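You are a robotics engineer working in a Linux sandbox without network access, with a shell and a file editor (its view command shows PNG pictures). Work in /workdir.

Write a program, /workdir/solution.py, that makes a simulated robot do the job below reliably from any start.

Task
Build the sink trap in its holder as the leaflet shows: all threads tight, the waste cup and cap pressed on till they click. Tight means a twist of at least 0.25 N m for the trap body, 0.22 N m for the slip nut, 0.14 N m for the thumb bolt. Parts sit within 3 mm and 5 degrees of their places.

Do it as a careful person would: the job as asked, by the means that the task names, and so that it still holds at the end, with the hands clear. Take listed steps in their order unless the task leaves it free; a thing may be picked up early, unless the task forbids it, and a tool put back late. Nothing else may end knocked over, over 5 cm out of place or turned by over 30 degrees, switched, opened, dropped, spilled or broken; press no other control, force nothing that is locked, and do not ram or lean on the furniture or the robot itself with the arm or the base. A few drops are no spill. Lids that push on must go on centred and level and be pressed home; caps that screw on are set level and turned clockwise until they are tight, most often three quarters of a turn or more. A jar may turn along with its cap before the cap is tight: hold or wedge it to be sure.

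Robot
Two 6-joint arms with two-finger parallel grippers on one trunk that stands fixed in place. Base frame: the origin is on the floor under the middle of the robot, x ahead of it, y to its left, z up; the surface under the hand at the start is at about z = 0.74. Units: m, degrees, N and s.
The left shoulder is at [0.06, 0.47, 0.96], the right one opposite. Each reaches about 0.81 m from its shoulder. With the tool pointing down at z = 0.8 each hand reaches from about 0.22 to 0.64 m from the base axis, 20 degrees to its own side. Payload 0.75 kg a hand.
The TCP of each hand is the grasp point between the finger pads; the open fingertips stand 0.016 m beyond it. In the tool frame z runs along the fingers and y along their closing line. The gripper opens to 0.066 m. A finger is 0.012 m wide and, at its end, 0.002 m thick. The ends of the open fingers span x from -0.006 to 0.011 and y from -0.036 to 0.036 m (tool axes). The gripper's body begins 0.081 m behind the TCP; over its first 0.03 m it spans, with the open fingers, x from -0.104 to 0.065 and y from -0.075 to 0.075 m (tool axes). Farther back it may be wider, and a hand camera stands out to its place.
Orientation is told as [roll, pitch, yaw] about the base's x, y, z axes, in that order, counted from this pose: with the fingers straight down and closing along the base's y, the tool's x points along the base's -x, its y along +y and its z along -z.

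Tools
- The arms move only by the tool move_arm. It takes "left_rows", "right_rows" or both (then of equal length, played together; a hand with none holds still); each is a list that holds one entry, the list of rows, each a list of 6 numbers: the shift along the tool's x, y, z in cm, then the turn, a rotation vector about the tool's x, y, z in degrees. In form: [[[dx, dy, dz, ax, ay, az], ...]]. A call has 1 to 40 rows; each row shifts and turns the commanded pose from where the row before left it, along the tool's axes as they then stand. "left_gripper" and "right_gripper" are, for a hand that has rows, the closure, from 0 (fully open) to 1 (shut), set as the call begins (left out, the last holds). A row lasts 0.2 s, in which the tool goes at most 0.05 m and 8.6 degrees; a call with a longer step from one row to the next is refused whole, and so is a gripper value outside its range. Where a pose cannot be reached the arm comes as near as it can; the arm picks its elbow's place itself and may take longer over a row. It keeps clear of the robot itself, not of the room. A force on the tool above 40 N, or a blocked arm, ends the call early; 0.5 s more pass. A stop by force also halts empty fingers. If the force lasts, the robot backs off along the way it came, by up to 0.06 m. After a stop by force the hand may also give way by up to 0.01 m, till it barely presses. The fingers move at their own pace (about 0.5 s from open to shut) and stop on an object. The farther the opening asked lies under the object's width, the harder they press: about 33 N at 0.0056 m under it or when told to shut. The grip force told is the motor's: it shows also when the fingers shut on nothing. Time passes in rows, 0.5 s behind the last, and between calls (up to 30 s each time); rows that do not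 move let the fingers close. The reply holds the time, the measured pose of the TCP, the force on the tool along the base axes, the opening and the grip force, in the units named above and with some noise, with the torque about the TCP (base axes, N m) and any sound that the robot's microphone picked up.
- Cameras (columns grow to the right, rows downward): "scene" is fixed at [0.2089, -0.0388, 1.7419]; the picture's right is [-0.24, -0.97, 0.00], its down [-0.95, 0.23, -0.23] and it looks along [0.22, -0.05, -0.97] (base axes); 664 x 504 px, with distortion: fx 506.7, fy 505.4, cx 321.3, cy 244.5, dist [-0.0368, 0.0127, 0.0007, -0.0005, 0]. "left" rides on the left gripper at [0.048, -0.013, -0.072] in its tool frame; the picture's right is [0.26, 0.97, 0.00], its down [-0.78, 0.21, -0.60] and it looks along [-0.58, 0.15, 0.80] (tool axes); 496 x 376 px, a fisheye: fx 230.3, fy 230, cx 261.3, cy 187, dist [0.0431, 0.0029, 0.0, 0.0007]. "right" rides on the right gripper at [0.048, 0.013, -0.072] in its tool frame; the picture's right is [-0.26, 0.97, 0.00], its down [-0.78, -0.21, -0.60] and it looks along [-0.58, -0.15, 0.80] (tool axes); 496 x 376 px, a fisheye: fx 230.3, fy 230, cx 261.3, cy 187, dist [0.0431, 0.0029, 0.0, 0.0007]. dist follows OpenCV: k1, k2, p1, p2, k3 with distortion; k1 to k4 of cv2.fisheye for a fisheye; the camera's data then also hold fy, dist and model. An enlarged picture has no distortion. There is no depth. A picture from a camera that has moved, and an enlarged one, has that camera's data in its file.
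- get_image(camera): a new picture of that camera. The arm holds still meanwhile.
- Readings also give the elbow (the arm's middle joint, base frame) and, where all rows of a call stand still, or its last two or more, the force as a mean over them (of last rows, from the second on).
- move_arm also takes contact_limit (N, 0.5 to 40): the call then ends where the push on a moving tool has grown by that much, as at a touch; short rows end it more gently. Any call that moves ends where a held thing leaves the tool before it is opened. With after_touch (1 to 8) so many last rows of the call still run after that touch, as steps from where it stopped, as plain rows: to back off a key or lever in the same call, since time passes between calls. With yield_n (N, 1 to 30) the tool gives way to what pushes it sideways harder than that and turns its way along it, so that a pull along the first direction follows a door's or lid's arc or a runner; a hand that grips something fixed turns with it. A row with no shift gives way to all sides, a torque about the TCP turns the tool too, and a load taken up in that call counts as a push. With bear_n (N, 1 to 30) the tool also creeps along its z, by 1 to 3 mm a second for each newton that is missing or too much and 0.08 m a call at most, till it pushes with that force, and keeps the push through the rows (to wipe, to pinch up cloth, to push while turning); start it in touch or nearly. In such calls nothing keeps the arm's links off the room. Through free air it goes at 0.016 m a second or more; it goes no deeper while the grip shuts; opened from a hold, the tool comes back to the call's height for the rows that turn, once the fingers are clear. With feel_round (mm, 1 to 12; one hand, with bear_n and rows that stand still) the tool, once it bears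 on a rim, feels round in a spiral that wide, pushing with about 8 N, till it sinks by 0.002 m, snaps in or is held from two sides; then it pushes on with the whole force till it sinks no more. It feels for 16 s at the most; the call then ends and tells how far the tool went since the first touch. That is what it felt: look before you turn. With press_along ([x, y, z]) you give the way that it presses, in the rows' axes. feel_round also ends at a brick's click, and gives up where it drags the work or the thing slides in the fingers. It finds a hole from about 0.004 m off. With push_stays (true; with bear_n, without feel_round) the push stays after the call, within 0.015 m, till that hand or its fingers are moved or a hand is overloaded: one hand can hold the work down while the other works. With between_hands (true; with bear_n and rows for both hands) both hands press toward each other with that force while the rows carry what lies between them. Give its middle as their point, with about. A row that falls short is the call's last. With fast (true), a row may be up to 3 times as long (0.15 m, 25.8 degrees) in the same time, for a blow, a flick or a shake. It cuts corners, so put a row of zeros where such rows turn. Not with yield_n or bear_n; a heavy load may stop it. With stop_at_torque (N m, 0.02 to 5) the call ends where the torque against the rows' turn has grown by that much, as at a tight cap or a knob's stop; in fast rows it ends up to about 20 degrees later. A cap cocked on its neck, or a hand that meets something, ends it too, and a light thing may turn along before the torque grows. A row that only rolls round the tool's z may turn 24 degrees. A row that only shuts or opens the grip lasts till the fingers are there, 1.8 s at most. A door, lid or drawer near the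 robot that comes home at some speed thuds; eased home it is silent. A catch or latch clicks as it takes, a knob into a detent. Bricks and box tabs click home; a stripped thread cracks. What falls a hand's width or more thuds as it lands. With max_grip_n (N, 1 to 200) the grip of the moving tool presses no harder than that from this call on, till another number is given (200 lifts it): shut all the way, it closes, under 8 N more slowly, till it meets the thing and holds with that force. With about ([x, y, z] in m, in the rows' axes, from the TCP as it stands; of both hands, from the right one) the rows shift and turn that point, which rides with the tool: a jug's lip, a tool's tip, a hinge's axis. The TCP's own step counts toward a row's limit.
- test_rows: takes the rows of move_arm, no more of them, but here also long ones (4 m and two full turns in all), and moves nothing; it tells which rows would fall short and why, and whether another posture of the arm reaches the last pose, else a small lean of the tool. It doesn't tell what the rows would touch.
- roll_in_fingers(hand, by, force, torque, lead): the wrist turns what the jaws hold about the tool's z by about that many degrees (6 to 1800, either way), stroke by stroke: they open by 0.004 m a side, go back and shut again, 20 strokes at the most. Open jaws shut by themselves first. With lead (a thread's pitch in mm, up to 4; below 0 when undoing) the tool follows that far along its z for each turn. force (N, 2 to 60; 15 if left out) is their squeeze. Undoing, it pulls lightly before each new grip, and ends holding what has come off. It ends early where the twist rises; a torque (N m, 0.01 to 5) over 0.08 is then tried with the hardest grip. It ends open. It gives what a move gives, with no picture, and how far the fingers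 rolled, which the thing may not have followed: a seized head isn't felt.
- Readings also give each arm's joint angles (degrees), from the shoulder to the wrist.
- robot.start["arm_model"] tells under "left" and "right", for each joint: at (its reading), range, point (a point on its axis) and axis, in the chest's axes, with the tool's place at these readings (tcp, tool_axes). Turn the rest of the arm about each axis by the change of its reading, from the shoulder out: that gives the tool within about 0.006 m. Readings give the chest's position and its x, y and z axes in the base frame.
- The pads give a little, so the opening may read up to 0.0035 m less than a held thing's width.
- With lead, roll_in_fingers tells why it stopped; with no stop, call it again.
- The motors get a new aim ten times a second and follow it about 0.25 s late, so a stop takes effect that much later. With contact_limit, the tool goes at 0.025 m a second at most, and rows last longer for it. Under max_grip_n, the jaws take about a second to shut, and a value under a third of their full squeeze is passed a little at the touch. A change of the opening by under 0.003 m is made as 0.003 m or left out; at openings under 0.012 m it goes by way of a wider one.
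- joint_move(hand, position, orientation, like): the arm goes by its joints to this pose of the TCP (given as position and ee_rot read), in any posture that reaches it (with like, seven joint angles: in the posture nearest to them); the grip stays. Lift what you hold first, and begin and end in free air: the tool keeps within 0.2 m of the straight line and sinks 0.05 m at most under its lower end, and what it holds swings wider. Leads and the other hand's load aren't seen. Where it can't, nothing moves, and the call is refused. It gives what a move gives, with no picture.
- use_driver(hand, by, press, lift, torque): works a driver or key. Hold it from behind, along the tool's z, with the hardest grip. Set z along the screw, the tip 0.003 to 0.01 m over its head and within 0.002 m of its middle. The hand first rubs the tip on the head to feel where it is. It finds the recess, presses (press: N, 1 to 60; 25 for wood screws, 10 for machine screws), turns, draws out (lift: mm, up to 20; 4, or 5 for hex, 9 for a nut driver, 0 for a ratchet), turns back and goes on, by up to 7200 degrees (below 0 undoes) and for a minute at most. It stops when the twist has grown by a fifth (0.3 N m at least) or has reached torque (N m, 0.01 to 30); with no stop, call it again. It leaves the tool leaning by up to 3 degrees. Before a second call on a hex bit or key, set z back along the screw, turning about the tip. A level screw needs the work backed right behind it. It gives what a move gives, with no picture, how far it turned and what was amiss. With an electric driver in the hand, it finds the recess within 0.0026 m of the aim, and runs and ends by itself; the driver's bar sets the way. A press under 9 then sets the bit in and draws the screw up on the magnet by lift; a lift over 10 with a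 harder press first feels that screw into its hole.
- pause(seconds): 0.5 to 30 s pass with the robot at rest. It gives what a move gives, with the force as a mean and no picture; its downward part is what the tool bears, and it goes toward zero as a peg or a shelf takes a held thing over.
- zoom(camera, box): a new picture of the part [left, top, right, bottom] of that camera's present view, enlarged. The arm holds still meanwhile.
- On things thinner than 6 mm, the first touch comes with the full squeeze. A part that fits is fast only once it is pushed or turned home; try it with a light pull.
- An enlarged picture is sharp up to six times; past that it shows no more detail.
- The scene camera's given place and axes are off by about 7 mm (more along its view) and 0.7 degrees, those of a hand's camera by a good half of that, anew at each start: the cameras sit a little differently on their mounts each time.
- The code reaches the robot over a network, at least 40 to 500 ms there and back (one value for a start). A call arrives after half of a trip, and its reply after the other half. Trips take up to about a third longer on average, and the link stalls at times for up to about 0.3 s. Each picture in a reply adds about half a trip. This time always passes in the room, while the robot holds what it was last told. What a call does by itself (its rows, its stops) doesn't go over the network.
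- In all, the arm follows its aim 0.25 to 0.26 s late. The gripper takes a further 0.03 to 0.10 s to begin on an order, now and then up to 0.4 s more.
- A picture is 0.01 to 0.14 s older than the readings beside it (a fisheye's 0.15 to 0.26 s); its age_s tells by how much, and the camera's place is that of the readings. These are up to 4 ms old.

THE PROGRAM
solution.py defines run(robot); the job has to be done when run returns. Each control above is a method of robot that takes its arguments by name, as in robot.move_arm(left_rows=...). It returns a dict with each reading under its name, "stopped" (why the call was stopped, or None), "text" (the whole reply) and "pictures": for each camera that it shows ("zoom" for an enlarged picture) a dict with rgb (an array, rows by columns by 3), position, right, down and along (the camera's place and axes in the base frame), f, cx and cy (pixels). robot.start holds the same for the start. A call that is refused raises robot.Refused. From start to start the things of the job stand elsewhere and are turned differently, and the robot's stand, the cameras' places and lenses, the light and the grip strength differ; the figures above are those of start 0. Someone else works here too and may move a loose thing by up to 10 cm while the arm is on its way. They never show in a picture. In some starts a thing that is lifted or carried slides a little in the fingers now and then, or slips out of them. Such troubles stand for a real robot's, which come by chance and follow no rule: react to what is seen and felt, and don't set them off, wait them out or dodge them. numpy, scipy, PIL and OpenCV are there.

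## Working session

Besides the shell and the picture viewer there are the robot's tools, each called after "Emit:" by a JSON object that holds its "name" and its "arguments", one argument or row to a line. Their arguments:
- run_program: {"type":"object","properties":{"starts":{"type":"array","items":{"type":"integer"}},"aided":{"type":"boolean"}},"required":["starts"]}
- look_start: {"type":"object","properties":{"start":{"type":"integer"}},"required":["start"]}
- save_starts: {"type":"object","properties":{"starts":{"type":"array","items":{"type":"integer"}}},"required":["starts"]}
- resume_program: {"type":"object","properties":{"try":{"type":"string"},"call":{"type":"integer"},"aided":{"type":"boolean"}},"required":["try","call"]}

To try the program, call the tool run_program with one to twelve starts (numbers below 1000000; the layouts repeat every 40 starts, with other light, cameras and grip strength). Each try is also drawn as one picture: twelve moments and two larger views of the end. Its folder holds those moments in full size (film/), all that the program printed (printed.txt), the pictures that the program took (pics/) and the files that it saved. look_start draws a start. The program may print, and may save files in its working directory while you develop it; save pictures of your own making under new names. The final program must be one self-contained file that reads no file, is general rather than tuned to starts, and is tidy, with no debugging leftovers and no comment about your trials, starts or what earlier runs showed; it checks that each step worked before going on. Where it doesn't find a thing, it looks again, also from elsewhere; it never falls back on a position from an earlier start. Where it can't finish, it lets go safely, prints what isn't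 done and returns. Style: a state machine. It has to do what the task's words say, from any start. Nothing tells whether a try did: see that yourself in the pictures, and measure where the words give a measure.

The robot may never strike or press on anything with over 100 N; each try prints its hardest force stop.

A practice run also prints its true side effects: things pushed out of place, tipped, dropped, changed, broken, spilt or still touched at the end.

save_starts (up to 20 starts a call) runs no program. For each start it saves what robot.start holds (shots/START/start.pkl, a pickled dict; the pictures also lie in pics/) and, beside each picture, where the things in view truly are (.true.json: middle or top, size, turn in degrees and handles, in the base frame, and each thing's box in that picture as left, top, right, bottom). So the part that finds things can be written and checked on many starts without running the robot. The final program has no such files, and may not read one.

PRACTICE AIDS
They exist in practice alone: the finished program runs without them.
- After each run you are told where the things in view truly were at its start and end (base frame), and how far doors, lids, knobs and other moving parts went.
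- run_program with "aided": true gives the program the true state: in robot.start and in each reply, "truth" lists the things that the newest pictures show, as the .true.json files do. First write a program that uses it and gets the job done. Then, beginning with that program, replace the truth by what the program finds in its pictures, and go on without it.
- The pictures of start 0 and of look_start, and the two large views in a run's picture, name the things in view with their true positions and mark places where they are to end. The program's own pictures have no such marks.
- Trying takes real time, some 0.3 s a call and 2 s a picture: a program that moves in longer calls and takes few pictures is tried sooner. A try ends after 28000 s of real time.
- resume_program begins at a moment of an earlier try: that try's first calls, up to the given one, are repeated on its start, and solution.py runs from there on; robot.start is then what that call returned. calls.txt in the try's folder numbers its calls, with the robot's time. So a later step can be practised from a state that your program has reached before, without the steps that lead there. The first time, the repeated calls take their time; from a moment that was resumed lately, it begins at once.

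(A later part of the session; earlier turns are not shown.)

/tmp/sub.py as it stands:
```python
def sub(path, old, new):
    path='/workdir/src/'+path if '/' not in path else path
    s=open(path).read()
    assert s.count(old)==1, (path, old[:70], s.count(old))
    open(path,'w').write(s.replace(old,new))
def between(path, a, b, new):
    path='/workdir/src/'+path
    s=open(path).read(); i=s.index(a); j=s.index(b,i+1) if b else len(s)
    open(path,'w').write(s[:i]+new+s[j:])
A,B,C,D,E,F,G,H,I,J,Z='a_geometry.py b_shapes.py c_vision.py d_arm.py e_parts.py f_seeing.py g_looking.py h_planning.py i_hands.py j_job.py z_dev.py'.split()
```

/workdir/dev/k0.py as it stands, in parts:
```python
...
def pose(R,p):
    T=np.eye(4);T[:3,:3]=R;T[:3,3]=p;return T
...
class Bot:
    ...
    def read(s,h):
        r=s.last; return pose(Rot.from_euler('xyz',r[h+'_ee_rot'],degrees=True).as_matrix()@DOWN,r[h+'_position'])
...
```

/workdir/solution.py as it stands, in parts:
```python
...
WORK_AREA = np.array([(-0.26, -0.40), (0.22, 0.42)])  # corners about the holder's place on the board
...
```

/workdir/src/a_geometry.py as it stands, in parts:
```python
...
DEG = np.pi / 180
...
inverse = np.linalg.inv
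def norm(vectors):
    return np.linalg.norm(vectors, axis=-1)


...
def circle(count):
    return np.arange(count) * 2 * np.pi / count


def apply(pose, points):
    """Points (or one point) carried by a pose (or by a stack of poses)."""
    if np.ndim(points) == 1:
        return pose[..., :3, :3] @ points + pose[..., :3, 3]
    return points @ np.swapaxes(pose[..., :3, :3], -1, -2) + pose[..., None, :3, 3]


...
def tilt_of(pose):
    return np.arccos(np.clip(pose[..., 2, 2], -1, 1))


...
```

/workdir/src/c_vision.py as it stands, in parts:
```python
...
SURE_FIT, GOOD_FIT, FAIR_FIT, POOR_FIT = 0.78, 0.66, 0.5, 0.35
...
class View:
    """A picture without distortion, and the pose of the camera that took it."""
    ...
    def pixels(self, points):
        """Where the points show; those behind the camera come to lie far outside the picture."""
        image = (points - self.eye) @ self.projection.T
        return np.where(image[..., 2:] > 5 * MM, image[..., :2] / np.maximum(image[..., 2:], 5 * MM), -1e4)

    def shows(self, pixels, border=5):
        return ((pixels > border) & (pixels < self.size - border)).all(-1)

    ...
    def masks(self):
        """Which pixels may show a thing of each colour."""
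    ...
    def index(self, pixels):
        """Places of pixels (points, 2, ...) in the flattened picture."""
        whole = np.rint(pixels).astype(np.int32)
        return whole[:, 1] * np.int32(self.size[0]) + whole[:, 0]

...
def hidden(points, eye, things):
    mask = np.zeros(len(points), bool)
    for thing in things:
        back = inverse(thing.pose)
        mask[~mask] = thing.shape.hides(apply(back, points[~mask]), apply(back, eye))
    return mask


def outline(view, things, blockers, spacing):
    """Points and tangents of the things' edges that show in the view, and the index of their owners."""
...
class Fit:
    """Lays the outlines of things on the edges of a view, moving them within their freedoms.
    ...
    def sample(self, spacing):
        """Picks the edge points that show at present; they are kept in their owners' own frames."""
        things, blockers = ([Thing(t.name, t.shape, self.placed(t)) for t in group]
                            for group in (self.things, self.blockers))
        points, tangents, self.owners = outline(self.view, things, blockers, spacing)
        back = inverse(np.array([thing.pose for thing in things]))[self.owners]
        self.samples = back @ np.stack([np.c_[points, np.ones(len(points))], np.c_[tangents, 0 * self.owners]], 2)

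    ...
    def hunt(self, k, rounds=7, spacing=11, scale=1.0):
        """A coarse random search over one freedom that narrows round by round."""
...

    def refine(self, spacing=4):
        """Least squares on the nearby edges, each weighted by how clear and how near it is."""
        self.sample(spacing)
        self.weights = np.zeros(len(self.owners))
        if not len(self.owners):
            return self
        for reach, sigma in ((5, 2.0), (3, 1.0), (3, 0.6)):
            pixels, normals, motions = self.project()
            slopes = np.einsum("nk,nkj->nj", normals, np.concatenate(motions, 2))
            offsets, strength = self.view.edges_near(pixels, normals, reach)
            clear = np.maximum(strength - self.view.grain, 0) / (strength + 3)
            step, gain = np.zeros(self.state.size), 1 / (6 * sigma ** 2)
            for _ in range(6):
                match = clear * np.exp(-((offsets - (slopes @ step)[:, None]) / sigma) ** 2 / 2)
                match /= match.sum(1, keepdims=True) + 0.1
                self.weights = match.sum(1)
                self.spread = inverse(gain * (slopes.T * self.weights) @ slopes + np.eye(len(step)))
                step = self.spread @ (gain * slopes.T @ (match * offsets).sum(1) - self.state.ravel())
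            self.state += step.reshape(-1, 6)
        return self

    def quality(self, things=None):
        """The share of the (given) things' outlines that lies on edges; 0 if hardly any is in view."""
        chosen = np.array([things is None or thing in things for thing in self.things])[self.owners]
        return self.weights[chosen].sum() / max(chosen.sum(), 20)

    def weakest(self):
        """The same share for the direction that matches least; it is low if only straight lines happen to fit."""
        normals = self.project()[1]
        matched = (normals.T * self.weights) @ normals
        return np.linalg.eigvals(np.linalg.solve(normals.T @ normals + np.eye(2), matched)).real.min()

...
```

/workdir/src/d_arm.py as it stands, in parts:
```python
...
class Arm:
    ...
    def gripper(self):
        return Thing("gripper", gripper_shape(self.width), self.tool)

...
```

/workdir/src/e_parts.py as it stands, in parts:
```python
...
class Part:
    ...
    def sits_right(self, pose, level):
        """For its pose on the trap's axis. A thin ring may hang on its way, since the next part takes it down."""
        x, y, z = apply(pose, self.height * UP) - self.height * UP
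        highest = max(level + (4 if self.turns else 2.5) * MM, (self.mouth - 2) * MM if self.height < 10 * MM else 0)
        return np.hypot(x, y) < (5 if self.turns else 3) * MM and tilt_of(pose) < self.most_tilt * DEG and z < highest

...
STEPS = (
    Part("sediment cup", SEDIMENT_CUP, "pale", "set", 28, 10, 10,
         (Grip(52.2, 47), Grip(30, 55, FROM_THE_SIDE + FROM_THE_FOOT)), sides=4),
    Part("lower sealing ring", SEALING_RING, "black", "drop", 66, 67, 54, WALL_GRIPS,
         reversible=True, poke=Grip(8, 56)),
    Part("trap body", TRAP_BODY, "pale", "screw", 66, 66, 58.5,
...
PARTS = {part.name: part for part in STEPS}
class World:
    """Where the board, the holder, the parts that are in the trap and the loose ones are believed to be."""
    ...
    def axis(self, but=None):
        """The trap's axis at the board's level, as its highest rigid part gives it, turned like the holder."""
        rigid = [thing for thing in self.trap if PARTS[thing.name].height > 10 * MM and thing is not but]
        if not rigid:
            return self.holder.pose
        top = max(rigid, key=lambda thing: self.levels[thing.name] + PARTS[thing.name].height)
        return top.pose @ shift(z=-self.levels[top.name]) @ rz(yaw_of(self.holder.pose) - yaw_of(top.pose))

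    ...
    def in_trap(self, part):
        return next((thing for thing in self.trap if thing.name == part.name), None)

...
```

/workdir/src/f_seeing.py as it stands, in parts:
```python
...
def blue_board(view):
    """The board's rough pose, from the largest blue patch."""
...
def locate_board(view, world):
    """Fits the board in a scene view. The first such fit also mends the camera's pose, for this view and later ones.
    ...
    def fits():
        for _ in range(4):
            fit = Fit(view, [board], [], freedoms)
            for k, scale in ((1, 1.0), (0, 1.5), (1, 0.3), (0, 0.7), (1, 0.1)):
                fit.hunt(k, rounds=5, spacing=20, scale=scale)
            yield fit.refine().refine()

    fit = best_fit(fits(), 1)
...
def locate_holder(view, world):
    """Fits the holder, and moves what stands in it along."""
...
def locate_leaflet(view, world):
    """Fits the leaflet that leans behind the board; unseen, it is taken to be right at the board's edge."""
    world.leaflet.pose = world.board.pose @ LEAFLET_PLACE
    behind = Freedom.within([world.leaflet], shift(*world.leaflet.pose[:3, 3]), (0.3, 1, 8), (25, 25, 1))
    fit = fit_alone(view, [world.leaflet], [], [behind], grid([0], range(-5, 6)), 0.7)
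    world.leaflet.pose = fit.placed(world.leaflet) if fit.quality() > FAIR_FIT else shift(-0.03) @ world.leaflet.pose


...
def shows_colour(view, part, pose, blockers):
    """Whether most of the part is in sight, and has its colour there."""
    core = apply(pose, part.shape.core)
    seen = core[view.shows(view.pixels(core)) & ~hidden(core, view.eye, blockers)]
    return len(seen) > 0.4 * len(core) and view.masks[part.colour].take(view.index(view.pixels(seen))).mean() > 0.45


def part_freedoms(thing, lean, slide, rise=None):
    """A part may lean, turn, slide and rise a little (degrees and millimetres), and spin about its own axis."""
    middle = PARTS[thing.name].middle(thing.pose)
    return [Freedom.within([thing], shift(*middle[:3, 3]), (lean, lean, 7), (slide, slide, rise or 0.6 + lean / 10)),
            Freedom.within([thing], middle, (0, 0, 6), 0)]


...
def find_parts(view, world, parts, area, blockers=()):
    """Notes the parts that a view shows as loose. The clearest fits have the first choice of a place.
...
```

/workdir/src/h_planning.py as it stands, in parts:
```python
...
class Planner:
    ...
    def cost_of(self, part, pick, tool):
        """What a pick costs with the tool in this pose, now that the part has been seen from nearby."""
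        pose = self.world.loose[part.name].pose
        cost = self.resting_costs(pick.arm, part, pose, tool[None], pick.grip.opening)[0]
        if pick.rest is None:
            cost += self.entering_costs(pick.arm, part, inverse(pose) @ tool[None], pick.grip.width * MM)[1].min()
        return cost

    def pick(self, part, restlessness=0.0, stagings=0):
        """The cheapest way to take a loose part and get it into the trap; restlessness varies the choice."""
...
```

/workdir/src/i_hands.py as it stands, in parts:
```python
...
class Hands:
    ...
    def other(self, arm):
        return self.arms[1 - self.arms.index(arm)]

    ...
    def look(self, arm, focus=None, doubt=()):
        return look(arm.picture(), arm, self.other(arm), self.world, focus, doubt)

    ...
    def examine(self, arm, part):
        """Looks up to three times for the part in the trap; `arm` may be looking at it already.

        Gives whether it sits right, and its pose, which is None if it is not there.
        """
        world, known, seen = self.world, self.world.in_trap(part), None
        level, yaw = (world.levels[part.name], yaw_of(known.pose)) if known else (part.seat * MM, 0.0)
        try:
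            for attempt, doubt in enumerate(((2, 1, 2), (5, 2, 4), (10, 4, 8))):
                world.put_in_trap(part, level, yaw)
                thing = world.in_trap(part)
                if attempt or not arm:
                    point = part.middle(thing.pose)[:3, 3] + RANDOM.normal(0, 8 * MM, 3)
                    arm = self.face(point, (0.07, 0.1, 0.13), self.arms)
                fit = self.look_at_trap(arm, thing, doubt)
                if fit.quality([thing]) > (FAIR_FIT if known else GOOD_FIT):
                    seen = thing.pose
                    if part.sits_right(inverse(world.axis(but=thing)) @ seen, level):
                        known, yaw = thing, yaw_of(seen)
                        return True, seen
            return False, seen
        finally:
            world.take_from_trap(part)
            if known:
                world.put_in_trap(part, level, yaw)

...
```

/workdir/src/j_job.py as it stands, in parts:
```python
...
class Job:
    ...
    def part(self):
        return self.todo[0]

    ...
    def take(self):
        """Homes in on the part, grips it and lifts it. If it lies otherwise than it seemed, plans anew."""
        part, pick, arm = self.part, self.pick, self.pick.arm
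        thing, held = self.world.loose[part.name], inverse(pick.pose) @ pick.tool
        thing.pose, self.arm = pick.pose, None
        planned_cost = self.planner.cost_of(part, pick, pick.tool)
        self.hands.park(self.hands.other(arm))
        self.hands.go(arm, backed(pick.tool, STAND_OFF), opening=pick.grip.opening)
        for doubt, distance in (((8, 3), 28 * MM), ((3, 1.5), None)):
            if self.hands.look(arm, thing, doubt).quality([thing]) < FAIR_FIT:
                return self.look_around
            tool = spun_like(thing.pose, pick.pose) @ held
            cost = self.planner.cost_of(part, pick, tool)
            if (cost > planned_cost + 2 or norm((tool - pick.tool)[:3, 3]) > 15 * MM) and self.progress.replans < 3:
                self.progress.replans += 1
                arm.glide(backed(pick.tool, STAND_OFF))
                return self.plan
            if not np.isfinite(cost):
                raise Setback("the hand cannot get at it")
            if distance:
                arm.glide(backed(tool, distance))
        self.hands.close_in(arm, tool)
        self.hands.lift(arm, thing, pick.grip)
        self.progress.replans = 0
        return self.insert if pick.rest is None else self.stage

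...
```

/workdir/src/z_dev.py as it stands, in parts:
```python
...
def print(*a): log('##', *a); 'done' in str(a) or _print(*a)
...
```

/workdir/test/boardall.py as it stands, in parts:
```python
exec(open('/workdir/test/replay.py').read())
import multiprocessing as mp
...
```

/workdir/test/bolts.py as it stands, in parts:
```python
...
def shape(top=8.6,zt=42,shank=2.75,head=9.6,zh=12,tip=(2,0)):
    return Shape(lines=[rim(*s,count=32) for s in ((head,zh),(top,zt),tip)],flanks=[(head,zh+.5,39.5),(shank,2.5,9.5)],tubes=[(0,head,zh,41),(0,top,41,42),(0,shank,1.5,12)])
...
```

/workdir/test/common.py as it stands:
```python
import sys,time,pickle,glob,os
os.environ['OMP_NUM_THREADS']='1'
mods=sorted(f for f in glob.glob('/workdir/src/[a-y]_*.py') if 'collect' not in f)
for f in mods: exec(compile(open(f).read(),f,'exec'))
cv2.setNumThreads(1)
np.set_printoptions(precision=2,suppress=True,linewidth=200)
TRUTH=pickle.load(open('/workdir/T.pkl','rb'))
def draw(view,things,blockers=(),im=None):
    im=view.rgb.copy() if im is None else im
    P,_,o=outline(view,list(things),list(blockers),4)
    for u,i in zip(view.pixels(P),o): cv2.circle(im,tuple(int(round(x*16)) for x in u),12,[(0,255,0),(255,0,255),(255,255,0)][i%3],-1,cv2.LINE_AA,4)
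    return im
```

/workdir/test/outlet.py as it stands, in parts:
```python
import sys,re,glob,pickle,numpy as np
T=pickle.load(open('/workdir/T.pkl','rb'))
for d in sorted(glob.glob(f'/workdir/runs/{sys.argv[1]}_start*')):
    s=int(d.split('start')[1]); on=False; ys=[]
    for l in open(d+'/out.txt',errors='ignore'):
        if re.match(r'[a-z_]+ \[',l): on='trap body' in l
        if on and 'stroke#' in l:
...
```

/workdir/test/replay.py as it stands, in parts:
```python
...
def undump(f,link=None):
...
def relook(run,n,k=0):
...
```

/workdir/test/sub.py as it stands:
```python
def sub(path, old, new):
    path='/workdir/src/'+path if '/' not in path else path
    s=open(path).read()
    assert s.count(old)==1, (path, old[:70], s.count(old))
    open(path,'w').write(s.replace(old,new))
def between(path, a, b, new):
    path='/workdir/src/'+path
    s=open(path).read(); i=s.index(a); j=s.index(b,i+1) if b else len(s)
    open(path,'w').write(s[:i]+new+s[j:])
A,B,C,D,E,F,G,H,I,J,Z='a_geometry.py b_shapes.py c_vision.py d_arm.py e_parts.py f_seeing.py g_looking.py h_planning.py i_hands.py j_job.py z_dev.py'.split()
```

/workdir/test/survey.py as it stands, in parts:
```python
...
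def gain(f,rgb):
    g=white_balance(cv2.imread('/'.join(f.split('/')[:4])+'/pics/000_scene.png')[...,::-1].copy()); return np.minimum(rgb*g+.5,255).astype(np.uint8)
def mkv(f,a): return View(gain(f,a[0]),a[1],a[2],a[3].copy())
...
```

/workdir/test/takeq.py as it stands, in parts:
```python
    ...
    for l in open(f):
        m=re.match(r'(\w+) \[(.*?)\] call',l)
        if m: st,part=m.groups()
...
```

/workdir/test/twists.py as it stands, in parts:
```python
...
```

```bash
cd /workdir && grep -n "refine(" src/*.py | grep -v "refine()" ; cat > /tmp/e.py <<'E'
exec(open('/workdir/test/sub.py').read())
sub(C,'''    def refine(self, spacing=4):
        """Least squares on the nearby edges, each weighted by how clear and how near it is."""
        self.sample(spacing)
''','''    def refine(self, blur=1):
        """Least squares on the nearby edges, each weighted by how clear and how near it is."""
        self.sample(4 * blur)
''')
sub(C,'''        for reach, sigma in ((5, 2.0), (3, 1.0), (3, 0.6)):''','''        for reach, sigma in blur * np.array([(5, 2.0), (3, 1.0), (3, 0.6)]):''')
sub(F,'''        for _ in range(4):
            fit = Fit(view, [board], [], freedoms)
            for k, scale in ((1, 1.0), (0, 1.5), (1, 0.3), (0, 0.7), (1, 0.1)):
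                fit.hunt(k, rounds=5, spacing=20, scale=scale)
            yield fit.refine().refine()
''','''        for blur in (6, 4, 4, 3, 3, 2, 2, 1):
            fit = Fit(view, [board], [], freedoms)
            for k, scale in ((1, 1.0), (0, 1.5), (1, 0.3)):
                fit.hunt(k, rounds=5, spacing=20, scale=scale)
            yield fit.refine(blur).refine(blur / 2).refine().refine()
''')
E
python3 /tmp/e.py; time python3 test/boardall.py > /tmp/b_new.txt; paste <(cut -c1-12 /tmp/b_old.txt) <(sed 's/.*\(q0.[0-9]*\).*\(abs[^]]*]\).*/\1 \2/' /tmp/b_old.txt) <(sed 's/.*\(q0.[0-9]* weak0.[0-9]*\).*\(abs.*\)/\1 \2/' /tmp/b_new.txt)
```

```text
src/c_vision.py:235:    def refine(self, spacing=4):
030_start0/s	q0.83 abs[-0. -7.]	q0.83 weak0.78 abs[-2. -5.] mend[ 0.3  0.2  0.  -0.4  0.1  2.1]
030_start7/s	q0.82 abs[-13.   2.]	q0.82 weak0.81 abs[-8. -2.] mend[-0.6 -0.8 -0.  -3.4  2.5  5.4]
031_start41/	q0.84 abs[10. 27.]	q0.87 weak0.86 abs[ 2. 16.] mend[-0.5  0.3 -0.   1.2 -1.4 -6.8]
031_start42/	q0.84 abs[-1.  2.]	q0.84 weak0.80 abs[-1.  0.] mend[-0.2 -0.3 -0.  -1.9 -0.5  9.8]
031_start43/	q0.83 abs[-4. -7.]	q0.83 weak0.79 abs[-3. -6.] mend[ 0.3 -0.3  0.   0.4 -0.  -1.5]
031_start45/	q0.81 abs[-1. -3.]	q0.81 weak0.77 abs[ 2. -4.] mend[-0.2 -0.7 -0.   1.6  1.2 -8.4]
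031_start46/	q0.80 abs[16. -2.]	q0.81 weak0.70 abs[5. 1.] mend[ 0.3  0.7  0.   1.4  0.5 -5.7]
031_start48/	q0.76 abs[-0.  4.]	q0.76 weak0.73 abs[5. 0.] mend[-0.3 -0.4 -0.   1.8  2.  -5. ]
031_start49/	q0.82 abs[-7. -4.]	q0.82 weak0.75 abs[-5. -3.] mend[ 0.3 -0.5  0.   0.5 -0.1 -2.3]
031_start50/	q0.83 abs[-5. -4.]	q0.83 weak0.79 abs[-5. -4.] mend[ 0.  -0.1  0.  -0.3 -0.3  1.4]
031_start58/	q0.82 abs[0. 1.]	q0.81 weak0.78 abs[-2.  0.] mend[-0.1  0.5 -0.   1.5  4.3 -7. ]
031_start61/	q0.81 abs[0. 1.]	q0.81 weak0.73 abs[-2. -1.] mend[-0.3  0.4 -0.   0.7 -0.3 -2.9]
031_start62/	q0.74 abs[-11.  -3.]	q0.74 weak0.65 abs[-9. -2.] mend[ 0.1 -0.6  0.  -0.3  1.3  2.1]
031_start71/	q0.81 abs[ -2. -10.]	q0.81 weak0.73 abs[ -3. -10.] mend[  0.1   0.3   0.    3.3   0.4 -16.5]
036_start1/L	q0.83 abs[ 5. -7.]	q0.83 weak0.77 abs[ 5. -5.] mend[ 0.4  0.1  0.  -0.3 -0.3  1.4]
036_start10/	q0.82 abs[-5. -3.]	q0.82 weak0.75 abs[-3. -6.] mend[-0.4 -0.5 -0.  -1.9 -1.   6.4]
036_start14/	q0.82 abs[-2.  2.]	q0.82 weak0.73 abs[-1.  1.] mend[ 0.  -0.1  0.  -2.3 -1.8 10.9]
036_start18/	q0.79 abs[-12.   7.]	q0.79 weak0.74 abs[-12.   6.] mend[-0.1  0.1  0.  -0.1 -0.5  0.8]
036_start19/	q0.84 abs[-6. -4.]	q0.84 weak0.79 abs[-6. -7.] mend[-0.5  0.  -0.   0.4 -0.1 -2.3]
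036_start2/L	q0.84 abs[-1. -5.]	q0.84 weak0.81 abs[-2. -3.] mend[ 0.4  0.4 -0.  -0.9  0.   4.8]
036_start21/	q0.81 abs[-13.  -2.]	q0.81 weak0.80 abs[-11.  -1.] mend[ 0.2 -0.5  0.  -1.5  3.7  6. ]
036_start25/	q0.83 abs[-6.  0.]	q0.83 weak0.80 abs[-5.  1.] mend[ 0.  -0.3  0.   0.5 -0.3 -2.9]
036_start27/	q0.82 abs[-13.  -8.]	q0.82 weak0.72 abs[-11.  -5.] mend[ 0.6 -0.2  0.   0.7  0.3 -2.7]
036_start31/	q0.76 abs[ 1. -2.]	q0.77 weak0.70 abs[ 4. 15.] mend[ 1.1 -0.5  0.  -1.5  8.1 11.6]
036_start36/	q0.84 abs[-1.  4.]	q0.84 weak0.79 abs[-3.  3.] mend[-0.1  0.4 -0.  -0.3 -0.1  1. ]
036_start6/L	q0.85 abs[-2. -1.]	q0.85 weak0.77 abs[-1. -1.] mend[ 0.  -0.2  0.   0.  -0.  -0. ]
039_start12/	q0.81 abs[ 5. -2.]	q0.80 weak0.73 abs[ 5. -1.] mend[ 0.2  0.1  0.   1.1 -0.8 -5.2]
039_start16/	q0.79 abs[17.  9.]	q0.81 weak0.75 abs[-3.  5.] mend[-0.6  0.1 -0.  -4.3 -1.3 17.2]
039_start20/	q0.80 abs[-5.  3.]	q0.80 weak0.69 abs[-7.  4.] mend[ 0.3  0.2  0.  -4.5 -1.4 14.4]
039_start217	q0.83 abs[-11. -10.]	q0.83 weak0.76 abs[-7. -9.] mend[ 0.3 -0.9  0.   1.7  0.6 -7. ]
039_start22/	q0.75 abs[ 2. -6.]	q0.75 weak0.65 abs[ 1. -5.] mend[ 0.2  0.5  0.   1.1  2.  -3.3]
039_start225	q0.73 abs[-0. 30.]	q0.84 weak0.83 abs[-6.  6.] mend[-0.8  0.3 -0.  -0.1 -0.2 -0.5]
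039_start23/	q0.82 abs[11. 10.]	q0.82 weak0.73 abs[ 8. 11.] mend[ 0.1  0.4  0.  -0.1 -0.   0.2]
039_start24/	q0.81 abs[4. 9.]	q0.82 weak0.76 abs[7. 9.] mend[-0.1 -0.5  0.   1.2  0.7 -6.3]
039_start28/	q0.81 abs[ -0. -24.]	q0.81 weak0.71 abs[  1. -20.] mend[ 0.4 -0.1  0.   1.5  0.4 -5.9]
039_start29/	q0.81 abs[-2.  8.]	q0.82 weak0.71 abs[-1.  6.] mend[-0.4 -0.2 -0.  -1.8  0.6  9.4]
039_start7/L	q0.83 abs[-13.   1.]	q0.83 weak0.80 abs[-8. -2.] mend[-0.6 -0.8 -0.  -3.   2.2  4.7]
039_start8/L	q0.81 abs[8. 9.]	q0.81 weak0.78 abs[8. 7.] mend[ -0.1   0.1  -0.    2.9  -5.7 -11.5]
real	0m36.211s
user	1m6.982s
sys	0m3.351s
```

```bash
cd /workdir && cat > /tmp/e.py <<'E'
exec(open('/workdir/test/sub.py').read())
sub(J,'''            if self.hands.look(arm, thing, doubt).quality([thing]) < FAIR_FIT:
''','''            if self.hands.look(arm, thing, doubt).quality([thing]) < least_fit:
''')
sub(J,'''        planned_cost = self.planner.cost_of(part, pick, pick.tool)
''','''        planned_cost = self.planner.cost_of(part, pick, pick.tool)
        least_fit = max(GOOD_FIT - 0.04 * self.progress.setbacks, FAIR_FIT)
''')
sub(I,'''        Gives whether it sits right, and its pose, which is None if it is not there.
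        """
        world, known, seen = self.world, self.world.in_trap(part), None
''','''        Gives whether it sits right, and its pose, which is None if it is not there.
        A part that no hand has put there must be seen twice.
        """
        world, known, seen, sightings = self.world, self.world.in_trap(part), None, 0
''')
sub(I,'''                    if part.sits_right(inverse(world.axis(but=thing)) @ seen, level):
''','''                    sightings += part.sits_right(inverse(world.axis(but=thing)) @ seen, level)
                    if sightings > (0 if known else 1):
''')
E
python3 /tmp/e.py; sed -n '1,16p;196,232p' runs/039_start12/out.txt | grep -v "glide\|travel" | cut -c1-170; echo; sed -n '430,470p;560,640p' runs/039_start23/out.txt | grep -v "glide\|travel" | cut -c1-170
```

```text
prepare [sediment cup] call 0 t0.0 real 0 cpu 0
survey [sediment cup] call 4 t4.2 real 11 cpu 1
    sediment cup err[ 0.1  0.2 -0.1] tilt 0/0
    lower sealing ring err[-0.1  0.1  0.3] tilt 0/0
    trap body err[ 0.5  0.4  1.2] tilt 89/90
    dip tube err[-118.8 -346.6  -34.9] tilt 75/0
    red washer err[-1.1  0.7  4.4] tilt 8/15
    slip nut err[ 0.  0. -0.] tilt 0/0
    waste cup err[-0.  -0.   0.7] tilt 1/0
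    upper sealing ring err[-0.1  0.   0.4] tilt 0/0
    waste strainer err[ 0.2 -0.4  0.5] tilt 0/0
    thumb bolt err[ 0.2 -0.4 -0.4] tilt 90/90
    waste cap err[-0.1 -0.2 -0. ] tilt 0/0
plan [sediment cup] call 18 t7.8 real 129 cpu 37
    squeeze#198 w38.6 gf30.8
   stroke#216 t432.3 turned 1108 Mz 9 13 11 12 14 12 7 5 3 6 13 9 12 19 39 44 72 truth -92.0 0.84
inspect [trap body] call 218 t436.3 real 936 cpu 70
  look38 r q0.83 st0.82 d0.5° [ 0.3 -0.1  0.6] focus0.81 [-2.  -0.3  0.1] 12° err[-1.5  0.8  0.9] tilt 0/0 0.9s
  sits True [-1.4 -0.2 58.6] level 58.5 tilt 0.5
tick_off [trap body] call 219 t436.3 real 939 cpu 71
## trap body: done
plan [dip tube] call 219 t436.3 real 939 cpu 71
## dip tube: no hand can take it from where it lies
recover [dip tube] call 219 t436.3 real 942 cpu 73
survey [dip tube] call 219 t436.3 real 942 cpu 73
    dip tube err[-0.5  0.5  0.1] tilt 90/90
    red washer err[-1.2  0.8  4.4] tilt 8/15
    slip nut err[-0.   0.1 -0. ] tilt 0/0
    waste cup err[-0.1  0.1  0.7] tilt 1/0
    upper sealing ring err[-0.1  0.1  0.4] tilt 0/0
    waste strainer err[ 0.2 -0.3  0.5] tilt 0/0
    thumb bolt err[ 0.2  1.7 -0.4] tilt 90/90
    waste cap err[-0.1 -0.1 -0. ] tilt 0/0
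plan [dip tube] call 231 t445.8 real 976 cpu 80
  pick left 52 cost 1.2 at [ 286.2  150.4  764. ] tilt 90 
take [dip tube] call 231 t445.8 real 976 cpu 80
  look39 l q0.77 st0.71 d0.2° [-1.5  1.2 -1.2] focus0.85 [-0.1  0.1  0.3] 1° err[-0.6  0.7  0.2] tilt 90/90 0.2s
  look40 l q0.75 st0.72 d0.0° [-0.5 -0.2 -0.1] focus0.85 [-0.1 -0.1 -0.1] 1° err[-0.7  0.6  0.2] tilt 90/90 0.2s
    squeeze#241 w30.8 gf31.1
   load41 q0.87 w30.8 [ 0.5 -0.2 -0.9] [ 0.2 -0.5 -0.2] err[-0.1  0.8  0.7] tilt 90/90

    squeeze#472 w55.0 gf30.0
   load70 q0.88 w55.0 [ 0.   0.2  0.5] [ 0.  -2.3 -0.1] err[-0.6 -0.3  1. ] tilt 0/0
insert [waste cup] call 474 t907.3 real 2027 cpu 78
   STOP 475 move_arm ["right joints allow a turn about the tool's z of: [260.0, -80.0]", 'stopped in row 6 (right hand): the held thing left the tool; the commanded pose 
## waste cup: the right arm was stopped: stopped in row 6 (right hand): the held thing left the tool; the commanded pose is now the measured one
recover [waste cup] call 476 t910.4 real 2034 cpu 78
survey [waste cup] call 478 t914.4 real 2038 cpu 78
    waste cup err[-0.5 -0.3  0.6] tilt 1/0
    upper sealing ring err[-0.3 -0.3  0.3] tilt 0/0
    waste strainer err[-0.2 -0.1  0.4] tilt 0/0
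    thumb bolt err[ 0.7 -0.8  1.6] tilt 90/112
    waste cap err[-0.4 -0.1 -0.1] tilt 0/0
plan [waste cup] call 488 t919.7 real 2062 cpu 80
  pick right 36 cost 0.1 at [ 602.9 -244.7  748.1] tilt 1 
take [waste cup] call 488 t919.7 real 2063 cpu 80
  look71 r q0.89 st0.87 d0.1° [ 1.4 -0.7 -0.1] focus0.90 [-0.  -0.   0.2] 1° err[-0.4 -0.3  0.8] tilt 0/0 0.3s
  look72 r q0.89 st0.88 d0.1° [ 0.1  0.2  0.1] focus0.89 [-0.  -0.1  0. ] 1° err[-0.4 -0.3  0.8] tilt 0/0 0.2s
    squeeze#496 w55.6 gf30.2
   load73 q0.87 w55.6 [ 0.1 -0.1  0. ] [-0.4 -0.7 -0.1] err[-0.3  0.   0.7] tilt 0/0
insert [waste cup] call 498 t941.0 real 2097 cpu 81
  look74 r q0.86 st0.85 d0.2° [ 0.3 -0.1  0.1] top err[ 0.7 -0.4  0.1] tilt 1/0 0.2s
   load74 q0.86 w55.6 [-0.3  0.  -0.4] [-0.  -0.   0.1] err[ 0.6 -0.8  0.1] tilt 0/0
  look75 r q0.86 st0.85 d0.0° [-0.2  0.1 -0.2] top err[ 0.6 -0.4  0.1] tilt 0/0 0.2s
   load75 q0.86 w55.6 [ 0.2 -0.   0.2] [-0. -0.  0.] err[-0.3 -0.8  0.8] tilt 1/0
plan [thumb bolt] call 566 t1053.6 real 2372 cpu 89
  pick right 68f cost 3.4 at [ 355.6 -296.3  757.5] tilt 90 
take [thumb bolt] call 566 t1053.6 real 2372 cpu 90
  look93 r q0.86 st0.00 d0.1° [-0.6  0.2 -0.3] focus0.83 [-2.2 -0.9 -0.1] 6° err[-1.   0.1  0.9] tilt 91/112 0.3s
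  look94 r q0.87 st0.00 d0.1° [ 0.1 -0.6 -0.6] focus0.78 [-0.7 -0.4  0.9] 3° err[-1.5  0.5  1.1] tilt 93/112 0.2s
    squeeze#573 w15.6 gf29.9
   STOP 574 move_arm ["right joints allow a turn about the tool's z of: [70.0, -150.0]", 'stopped in row 1 (right hand): the held thing left the tool; the commanded pose 
## thumb bolt: the right arm was stopped: stopped in row 1 (right hand): the held thing left the tool; the commanded pose is now the measured one
recover [thumb bolt] call 575 t1068.5 real 2404 cpu 90
survey [thumb bolt] call 577 t1072.6 real 2409 cpu 90
    thumb bolt err[-0.2 -0.7  0.6] tilt 90/115
    waste cap err[-0.6 -0.1 -0.1] tilt 0/0
plan [thumb bolt] call 587 t1078.7 real 2434 cpu 92
  pick right 68f cost 4.1 at [ 355.6 -304.8  757.6] tilt 90 
take [thumb bolt] call 587 t1078.7 real 2434 cpu 92
  look95 r q0.88 st0.00 d0.1° [-0.  -0.   0.1] focus0.84 [-1.2 -1.6  1.3] 8° err[-0.6  0.   0.4] tilt 94/115 0.2s
  look96 r q0.86 st0.00 d0.0° [-0.  -0.7 -0. ] focus0.79 [-0.7 -0.1  1. ] 3° err[-0.9  0.5  0.5] tilt 97/115 0.2s
    squeeze#595 w0.0 gf23.2
## thumb bolt: the fingers closed to 0 mm on it
recover [thumb bolt] call 597 t1101.5 real 2471 cpu 93
survey [thumb bolt] call 597 t1101.5 real 2471 cpu 93
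    thumb bolt MISSING
    waste cap err[-0.7 -0.2 -0.1] tilt 0/0
plan [thumb bolt] call 607 t1107.6 real 2497 cpu 95
inspect [thumb bolt] call 607 t1107.6 real 2497 cpu 95
  look97 r q0.87 st0.88 d0.1° [-0.1  0.4  0.7] focus0.54 [ 0.2  0.1  1. ] 1° err[ 179.7  182.2  203.2] tilt 1/113 0.3s
  look98 r q0.87 st0.87 d0.1° [ 0.1  0.3 -0.1] focus0.63 [ 0.   1.2  0. ] 2° err[ 180.1  182.1  202.6] tilt 2/113 0.2s
  look99 r q0.87 st0.87 d0.1° [ 0.1  0.   0.3] focus0.67 [ 3.7  1.8  6.8] 3° err[ 182.3  183.4  209.5] tilt 3/113 0.3s
  sits False [   3.7    1.8  196.1] level 189.2 tilt 3.4
## thumb bolt: it is not seen to sit right
recover [thumb bolt] call 613 t1120.8 real 2517 cpu 97
survey [thumb bolt] call 613 t1120.8 real 2517 cpu 97
    thumb bolt err[-0.8 -0.9  1.3] tilt 90/113
    waste cap err[-0.7 -0.1 -0.1] tilt 0/0
plan [thumb bolt] call 623 t1125.8 real 2541 cpu 99
  pick right 68 cost 3.4 at [ 350.  -274.8  757.3] tilt 90 
take [thumb bolt] call 623 t1125.8 real 2541 cpu 99
  look100 r q0.86 st0.00 d0.4° [-2.   1.6 -0.1] focus0.76 [-3.   2.2  2.5] 10° err[-2.5  0.1  0.8] tilt 98/113 0.3s
plan [thumb bolt] call 626 t1139.3 real 2560 cpu 99
  pick right 68f cost 3.5 at [ 347.  -272.6  759.7] tilt 98 
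take [thumb bolt] call 626 t1139.3 real 2560 cpu 99
  look101 r q0.88 st0.88 d0.1° [ 0.7  0.7  0.7] focus0.85 [ 0.5 -0.2  2.7] 6° err[-1.  -0.6  1.4] tilt 104/113 0.2s
plan [thumb bolt] call 630 t1151.6 real 2576 cpu 100
  pick right 112f cost 7.9 at [ 347.5 -272.9  762.4] tilt 104 rest [ 374.5 -243.1  757.6] 90
take [thumb bolt] call 630 t1151.6 real 2578 cpu 102
  look102 r q0.87 st0.86 d0.1° [ 0.6 -0.3 -1.6] focus0.86 [ 1.4 -0.9  0.8] 6° err[-0.7  0.   1.2] tilt 107/113 0.2s
  look103 r q0.87 st0.86 d0.1° [-0.2  0.3 -0.1] focus0.87 [-0.3 -0.1  0.5] 2° err[-0.6 -0.1  1. ] tilt 109/113 0.2s
    squeeze#642 w18.6 gf29.5
   load104 q0.86 w18.6 [-0.5 -0.7  1.2] [ 0.4 -1.6  0.3] err[-0.5 -0.  -0.5] tilt 110/113
stage [thumb bolt] call 644 t1177.9 real 2626 cpu 103
```

```bash
cd /workdir && for p in body nut bolt; do python3 test/twists.py 039 $p | cut -c1-170; done; python3 test/boltturn.py 039 | cut -c1-150; python3 test/outlet.py 039
```

```text
start12 ||  right 36 10 4 10 9 2 6 11 6 [0 4 2 9 7 9 5 3 3 2 8 5 3 13 35 36 59]@-92/1108
start16 ||  right 36 6 7 7 9 8 3 5 6 [3 4 5 3 2 5 -1 2 1 5 8 9 4 11 38]@-91/1095
start20 ||  right 28 8 7 6 5 6 8 4 4 [5 10 4 9 -2 0 1 5 0 6 -3 3 1 11 35 39]@-88/1102
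tart217 
start22 ||  right 28 1 -2 8 4 1 7 2 8 [4 10 2 8 7 1 5 6 5 10 8 9 6 20 40]@-89/1095
tart225 ||  right 28 2 4 0 2 4 1 2 1 [7 2 1 10 8 6 9 2 6 3 10 8 6 28 63]@-94/1095
start23 ||  right 28 7 6 8 10 6 7 7 9 [3 7 2 -1 3 2 4 1 3 4 4 4 5 6 12 60]@-91/1102
start24 ||  right 44 4 11 13 6 11 12 12 6 13 [4 4 5 3 4 4 4 4 2 2 21 47]@-91/1108
start28 ||  right 36 7 4 4 2 6 9 6 4 6 7 [5 4 -2 3 10 2 7 4 14 21 48]@-90/1108
start29 ||  right 36 5 6 4 6 6 5 2 5 2 3 8 [3 8 0 -3 6 4 0 4 6 23 52]@-90/1101
_start7 ||  right 28 13 9 5 7 5 7 10 9 [-5 4 -2 8 8 -1 5 11 10 0 10 4 3 10 37]@-89/1095
_start8 ||  left 28  7 4 4 7 8 12 12 8 [1 -1 4 1 -1 2 6 7 5 -1 4 10 3 16 52]@-89/1095
start12 ||  right 36 7 1 0 3 2 3 5 -3 [5 7 4 -1 10 1 1 6 7 5 10 6 1 16 39]@-35/1095
start16 ||  right 36 5 3 6 8 6 5 2 6 [10 1 3 2 9 3 3 8 8 1 4 4 7 17 43]@25/1095
start20 ||  right 28 2 2 3 6 1 4 6 3 [5 4 -3 7 7 3 1 7 5 2 3 4 7 11 16 36]@-80/1102
tart217 
start22 ||  right 28 8 4 5 7 9 5 5 10 [1 8 4 5 3 2 -1 4 -1 0 6 4 8 13 30 34]@133/1102
tart225 ||  right 28 9 10 5 5 1 3 5 7 [5 9 6 8 6 3 5 3 3 5 7 5 11 19 31 45]@163/1102
start23 ||  right 28 7 4 2 4 7 3 5 2 [1 6 2 11 11 0 0 4 0 10 2 3 8 11 3 10 1 8]@-3/1115 [6 17 43]@-21/1135
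start24 ||  right 44 8 12 10 6 5 9 10 9 3 9 [12 -1 0 4 1 4 1 2 5 10 21 49]@25/1115
start28 ||  right 36 4 4 6 5 7 4 4 6 4 4 [3 2 9 1 0 4 8 -2 5 12 36]@73/1108
start29 ||  right 36 3 3 3 8 5 3 4 7 4 3 1 [6 5 -3 4 7 4 7 2 12 29 34 55]@-82/1108
_start7 ||  right 28 5 4 6 3 6 3 6 4 [0 8 5 5 4 6 4 0 0 1 0 0 3 16 33 52]@-24/1102
_start8 ||  left 36  8 11 2 4 5 3 2 8 [6 4 3 6 2 5 4 1 5 2 2 6 11 38]@75/1088
start12 ||  right 44 -5 -4 -6 0 -1 -5 -5 1 -4 -3 -4 -1 -3 -6 -4 -3 [1 5 0 2 -2 0 7 5 -2 8 2 8 7 5 7]@-99/1735 [9 13 10 16 11 24 18 19 9 9 23]@-134/1808
start16 ||  right 44 2 1 5 3 2 2 -1 3 3 1 0 0 1 0 -2 3 2 0 4 0 [0 3 6 -3 5 2 -6 2 4 0 5 1]@-10/1715 [6 13 16 13 11 11 19 15 16 17 17 21]@-72/1795 [16]@-72/1802
start20 ||  right 36 -5 3 0 2 0 0 -6 -1 -3 0 -1 0 -1 -2 -2 2 -2 -1 [2 0 2 0 5 2 7 -2 5 2 3 7 2]@-143/1745 [7 8 14 10 22 18 14 14 26 16]@171/1814
tart217 
start22 ||  right 44 3 3 1 3 7 2 5 -2 6 4 1 0 0 0 4 -1 [0 -1 6 0 3 1 -8 5 4 6 5 1 3 13 12]@18/1735 [6 8 19 1 15 16 22 23 17 19]@-20/1802
tart225 ||  right 36 1 4 -5 1 1 5 4 1 3 5 2 4 2 [5 0 0 0 3 6 1 1 3 0 -2 1 0 0 6 4 8 4]@-97/1715 [10 7 6 14 15 20 19 14 11 9 14 12 14 12 24 22 16 12]@-142/1835 [7 15 13 10
start23 ||  right 44 6 9 [0 5 0 0 -3 5 1 5 1 0 6 3 6]@-69/305 [-7]@-159/395 [-3]@111/485 [-2 -2 -2 0 1 4 3 3 3 4 2 4 10]@21/575 [-3 2 5 4 -5 5 1 7 1 4 6 3 6]@-69/665 [-5]
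start24 ||  right 44 0 4 3 5 3 2 1 1 2 4 3 4 -2 2 2 1 1 4 2 0 3 0 5 [5 0 -3 0 1 -3 3 2 1 2]@-46/1715 [1 0 -1 8 4 3 14 16 19 16]@-104/1785 [18 14 10 5 12 14 13 9 21 18]@-1
start28 ||  right 44 7 5 7 5 -1 4 1 5 4 1 1 5 4 7 7 4 4 4 3 3 6 3 4 [-4 3 -2 0 1 0 1 3 4 5]@-22/1715 [-3 3 3 -1 2 -2 6 8 5 6]@-88/1785 [4 9 3 7 12 14 20 17 9 26]@-126/185
start29 ||  left 44  1 -4 2 0 4 2 -1 3 1 -1 4 0 2 2 -2 2 0 4 0 7 -1 -3 4 [4 7 -3 6 3 8 2 2 10 0]@-110/1715 [10 15 8 14 19 16 12 22 23]@-153/1778
_start7 ||  right 36 -3 8 4 3 4 3 2 1 5 5 4 5 2 2 3 1 [1 -2 0 0 6 4 0 3 3 3 0 6 5 5 13]@-82/1735 [11 15 8 14 21 21 16 17 15]@-118/1795
_start8 ||  left 44  1 0 4 0 2 4 -1 1 2 2 3 4 0 0 1 1 [5 7 4 7 7 8 3 4 0 7 3 8 13 10 12]@137/1735 [13 21 24 17 21]@112/1768
start12 total 1765.0 grip 31.2 1665:-1 1680:6 1695:3 1710:8 1725:7 1740:15 1755:16
start16 total 1776.0 grip 33.1 1665:4 1680:-2 1695:3 1710:4 1725:14 1740:12 1755:17 1770:19
start20 total 1774.0 grip 27.4 1665:2 1680:2 1695:4 1710:5 1725:4 1740:11 1755:19 1770:16
start22 total 1767.0 grip 30.2 1665:-1 1680:4 1695:6 1710:6 1725:9 1740:12 1755:20
tart225 total 1772.0 grip 33.5 1725:8 1740:16 1755:14 1770:14
start23 total 1773.0 grip 30.4 1665:-2 1680:2 1695:3 1710:8 1725:12 1740:12 1755:16 1770:14
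start24 total 1776.0 grip 33.1 1665:0 1680:2 1695:2 1710:2 1725:4 1740:16 1755:16 1770:13
start28 total 1774.0 grip 33.4 1665:2 1680:1 1695:0 1710:7 1725:5 1740:6 1755:16 1770:12
start29 total 1764.0 grip 29.2 1665:2 1680:6 1695:2 1710:5 1725:12 1740:11 1755:18
_start7 total 1764.0 grip 33.4 1665:2 1680:3 1695:3 1710:5 1725:12 1740:16 1755:16
_start8 total 1771.0 grip 33.1 1665:6 1680:6 1695:2 1710:5 1725:10 1740:12 1755:21 1770:21
12 holder -90.0 cup -90.0 first (35, -117.0, '0.847') end (1108, -92.0, '0.84') rel end 88 rel first 98 true turn 1090.0
16 holder -90.0 cup -15.0 first (35, -118.0, '0.847') end (1095, -91.0, '0.84') rel end 89 rel first 97 true turn 1088.0
20 holder -90.0 cup -107.0 first (35, -116.0, '0.847') end (1102, -88.0, '0.84') rel end 92 rel first 99 true turn 1087.0
22 holder -90.0 cup -17.0 first (35, -117.0, '0.848') end (1095, -89.0, '0.84') rel end 91 rel first 98 true turn 1087.0
225 holder -90.0 cup 167.0 first (35, -119.0, '0.847') end (1095, -94.0, '0.84') rel end 86 rel first 96 true turn 1090.0
23 holder -90.0 cup -30.0 first (35, -117.0, '0.847') end (1102, -91.0, '0.84') rel end 89 rel first 98 true turn 1089.0
24 holder -90.0 cup -90.0 first (35, -116.0, '0.847') end (1108, -91.0, '0.84') rel end 89 rel first 99 true turn 1090.0
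28 holder -90.0 cup -90.0 first (35, -117.0, '0.847') end (1108, -90.0, '0.84') rel end 90 rel first 98 true turn 1088.0
29 holder -90.0 cup -90.0 first (35, -118.0, '0.847') end (1101, -90.0, '0.84') rel end 90 rel first 97 true turn 1087.0
7 holder -90.0 cup 84.0 first (35, -117.0, '0.847') end (1095, -89.0, '0.84') rel end 91 rel first 98 true turn 1087.0
8 holder -90.0 cup -90.0 first (35, -116.0, '0.847') end (1095, -89.0, '0.84') rel end 91 rel first 99 true turn 1088.0
```

```bash
cd /workdir && cat > test/colour.py <<'E'
exec(open('/workdir/test/replay.py').read())
import re, multiprocessing as mp, collections
jobs=[]
for f in sorted(glob.glob('/workdir/runs/039_start*/out.txt')):
    st=None; L=open(f).read().split('\n')
    for i,l in enumerate(L):
        m=re.match(r'(\w+) \[(.*?)\] call',l)
        if m: st,part=m.groups()
        m=re.match(r'\s+look(\d+) .*focus([\d.]+) .*err\[(.*?)\]',l)
        if m and st=='inspect': jobs.append((f.split('/')[3],int(m[1]),part,float(m[2]),norm(np.array(m[3].split(),float))>25,'sits True' in L[i+1]))
def one(j):
    run,n,name,q,absent,ok=j
    try: fit,arm,other,world,focus=relook(run,n)
    except Setback: return None
    part=PARTS[name]; v=fit.view; blockers=[arm.gripper(),other.gripper(),*[t for t in world.trap if t is not focus],world.holder]
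    core=apply(focus.pose,part.shape.core); seen=core[v.shows(v.pixels(core))&~hidden(core,v.eye,blockers)]
    col=v.masks[part.colour].take(v.index(v.pixels(seen))).mean() if len(seen) else -1
    return name,absent,ok,q,len(seen)/len(core),col,run,n
with mp.Pool(2) as P: R=[r for r in P.map(one,jobs) if r]
for p in STEPS:
    rr=[r for r in R if r[0]==p.name and not r[1]]
    print(p.name,len(rr),'q',np.array(sorted(r[3] for r in rr))[:4],'seen',np.array(sorted(r[4] for r in rr))[:4],'col',np.array(sorted(r[5] for r in rr))[:4], 'not ok',sum(not r[2] for r in rr))
for r in R:
    if r[1]: print(r)
E
python3 test/colour.py
```

```text
sediment cup 12 q [0.81 0.81 0.82 0.83] seen [1. 1. 1. 1.] col [1. 1. 1. 1.] not ok 0
lower sealing ring 12 q [0.7  0.82 0.83 0.85] seen [0.58 0.58 0.58 0.58] col [0.25 0.75 0.86 0.86] not ok 0
trap body 22 q [0.81 0.81 0.81 0.82] seen [1. 1. 1. 1.] col [1. 1. 1. 1.] not ok 0
dip tube 11 q [0.75 0.83 0.83 0.84] seen [1. 1. 1. 1.] col [1. 1. 1. 1.] not ok 0
red washer 11 q [0.73 0.74 0.77 0.79] seen [0.58 0.58 0.58 0.58] col [0.88 0.88 0.88 0.88] not ok 0
slip nut 22 q [0.75 0.79 0.79 0.8 ] seen [0.58 0.58 0.58 0.58] col [1. 1. 1. 1.] not ok 0
waste cup 11 q [0.79 0.83 0.85 0.85] seen [0.9 0.9 0.9 0.9] col [1. 1. 1. 1.] not ok 0
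upper sealing ring 19 q [0.79 0.8  0.8  0.8 ] seen [0.67 0.67 1.   1.  ] col [0.67 0.67 0.67 0.67] not ok 8
waste strainer 11 q [0.77 0.79 0.81 0.82] seen [0.81 0.81 0.81 0.83] col [1. 1. 1. 1.] not ok 0
thumb bolt 22 q [0.78 0.8  0.8  0.8 ] seen [0.67 0.67 0.67 0.67] col [0.5  0.75 0.75 1.  ] not ok 0
waste cap 11 q [0.67 0.67 0.81 0.83] seen [0.89 0.89 0.89 0.89] col [1. 1. 1. 1.] not ok 0
('dip tube', np.True_, False, 0.21, 1.0, np.float64(0.5833333333333334), '039_start225', 41)
('dip tube', np.True_, False, 0.41, 1.0, np.float64(0.75), '039_start225', 42)
('dip tube', np.True_, False, 0.77, 1.0, np.float64(1.0), '039_start225', 43)
('thumb bolt', np.True_, False, 0.54, 0.6666666666666666, np.float64(0.0), '039_start23', 97)
('thumb bolt', np.True_, False, 0.63, 0.6666666666666666, np.float64(0.0), '039_start23', 98)
('thumb bolt', np.True_, False, 0.67, 1.0, np.float64(0.0), '039_start23', 99)
```

```bash
cd /workdir && cat > /tmp/e.py <<'E'
exec(open('/workdir/test/sub.py').read())
sub(I,'''                if fit.quality([thing]) > (FAIR_FIT if known else GOOD_FIT):
''','''                tinted = shows_colour(fit.view, part, thing.pose, [arm.gripper(), *world.trap[:-1]])
                if fit.quality([thing]) > (SURE_FIT, GOOD_FIT, FAIR_FIT)[bool(known) + tinted]:
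''')
E
python3 /tmp/e.py; sed -i 's/return np.minimum(rgb\*g+.5,255).astype(np.uint8)$/return np.minimum(rgb*g+.5,255).astype(np.uint8) if int(f.split("\/")[3][:3])<39 else rgb/' test/survey.py; python3 test/survey.py 039_ 031_start48 | cut -c1-220; cat mk.py
```

```text
031_start48 4.1+21.8s worst 1.4 again 0.00 [-0.   -0.01]  lower sealing ring [ -0. 250.   0.] tilt 0/0; MISSING waste cap;
039_start12 3.8+32.9s worst 1.3 again 0.00 [0. 0.]  MISSING dip tube; red washer [-2.  0.  4.] tilt 8/15; slip nut [ 1. -1.  4.] tilt 11/0; waste cap [-1.  4.  8.] tilt 24/0;
039_start16 3.2+16.4s worst 2.7 again -0.00 [ 0.   -0.03] 
039_start20 3.1+19.3s worst 3.0 again 0.00 [ 0.01 -0.02]  red washer [-2. -2.  7.] tilt 23/0;
039_start21 3.3+20.9s worst 1.2 again -0.00 [0.01 0.01]  red washer [-1. -1.  6.] tilt 20/18;
039_start22 3.2+44.1s worst 1.2 again -0.00 [-0.  0.] 
039_start22 2.9+31.7s worst 1.5 again 0.00 [ 0.   -0.01]  trap body [ -3. -12.   6.] tilt 69/113; tube foot [-0.02  0.28  0.01] top [-0.02  0.38  0.01]
039_start23 3.1+26.3s worst 3.0 again -0.00 [-0.03 -0.03]  red washer [0. 0. 2.] tilt 12/0; thumb bolt [-4.  1.  1.] tilt 90/114;
039_start24 3.2+35.4s worst 1.6 again -0.01 [ 0.01 -0.01]  trap body [-1. -2.  4.] tilt 89/90;
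039_start28 3.1+15.8s worst 3.1 again -0.00 [ 0.01 -0.  ] 
039_start29 3.0+19.9s worst 1.5 again -0.00 [ 0.   -0.01] 
039_start7/ 3.0+25.1s worst 1.0 again 0.00 [0. 0.] 
039_start8/ 3.4+24.8s worst 2.2 again -0.00 [-0.    0.01]  lower sealing ring [ -0. 250.   0.] tilt 0/0;
"""python3 mk.py final | python3 mk.py [stop_after=99] [minutes=75] [resume pickle]"""
import sys,glob
src=''.join(open(f).read() for f in sorted(glob.glob('/workdir/src/[a-y]_*.py')))
a=sys.argv[1:]
if a[:1]!=['final']:
    a+=['99','75',''][len(a):]
    src+=f'\n\nSTOP_AFTER, MINUTES, RESUME = {a[0]}, {a[1]}, {a[2]!r}\n'+open('/workdir/src/z_dev.py').read()
open('/workdir/solution.py','w').write(src)
compile(src,'solution.py','exec')
```

```bash
cd /workdir && cat > test/sv1.py <<'E'
exec(open('/workdir/test/replay.py').read())
run=sys.argv[1]
f=min(glob.glob(f'/workdir/runs/{run}/L/scene*.pkl'),key=lambda f:int(f.split('scene')[1][:-4]))
a=undump(f); mk=lambda: View(a[0],a[1],a[2],a[3].copy())
w=World(); w.board.pose=blue_board(mk()); v=mk(); locate_board(v,w); w.holder.pose=w.board.pose; locate_leaflet(v,w); locate_holder(v,w)
find_parts(v,w,STEPS,WORK_AREA)
for n,t in w.loose.items():
    ft=Fit(v,[t],[w.holder],part_freedoms(t,.1,.1)).refine(); print(n,(t.pose[:3,3]*1e3).round(),round(tilt_of(t.pose)/DEG),ft.quality().round(2),ft.weakest().round(2))
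im=v.rgb.copy(); P,_,o=outline(v,[w.board,w.holder,w.leaflet,*w.loose.values()],[],6)
for u,i in zip(v.pixels(P),o): cv2.circle(im,tuple(int(round(x*16)) for x in u),12,(255,0,255),-1,cv2.LINE_AA,4)
cv2.imwrite('/tmp/m.png',im[...,::-1])
E
python3 test/sv1.py 039_start12
```

```text
lower sealing ring [412. 109. 755.] 0 0.88 0.87
slip nut [294.  14. 752.] 11 0.87 0.85
waste cup [ 509. -141.  748.] 1 0.88 0.86
waste strainer [ 505. -252.  748.] 0 0.88 0.85
trap body [506. 235. 776.] 89 0.84 0.83
thumb bolt [ 374. -199.  758.] 90 0.86 0.8
sediment cup [507. 109. 748.] 0 0.83 0.82
red washer [279. 247. 749.] 8 0.83 0.78
upper sealing ring [ 414. -141.  755.] 0 0.89 0.88
waste cap [ 294. -269.  757.] 24 0.84 0.81
dip tube [ 197. -145.  747.] 75 0.72 0.62
```

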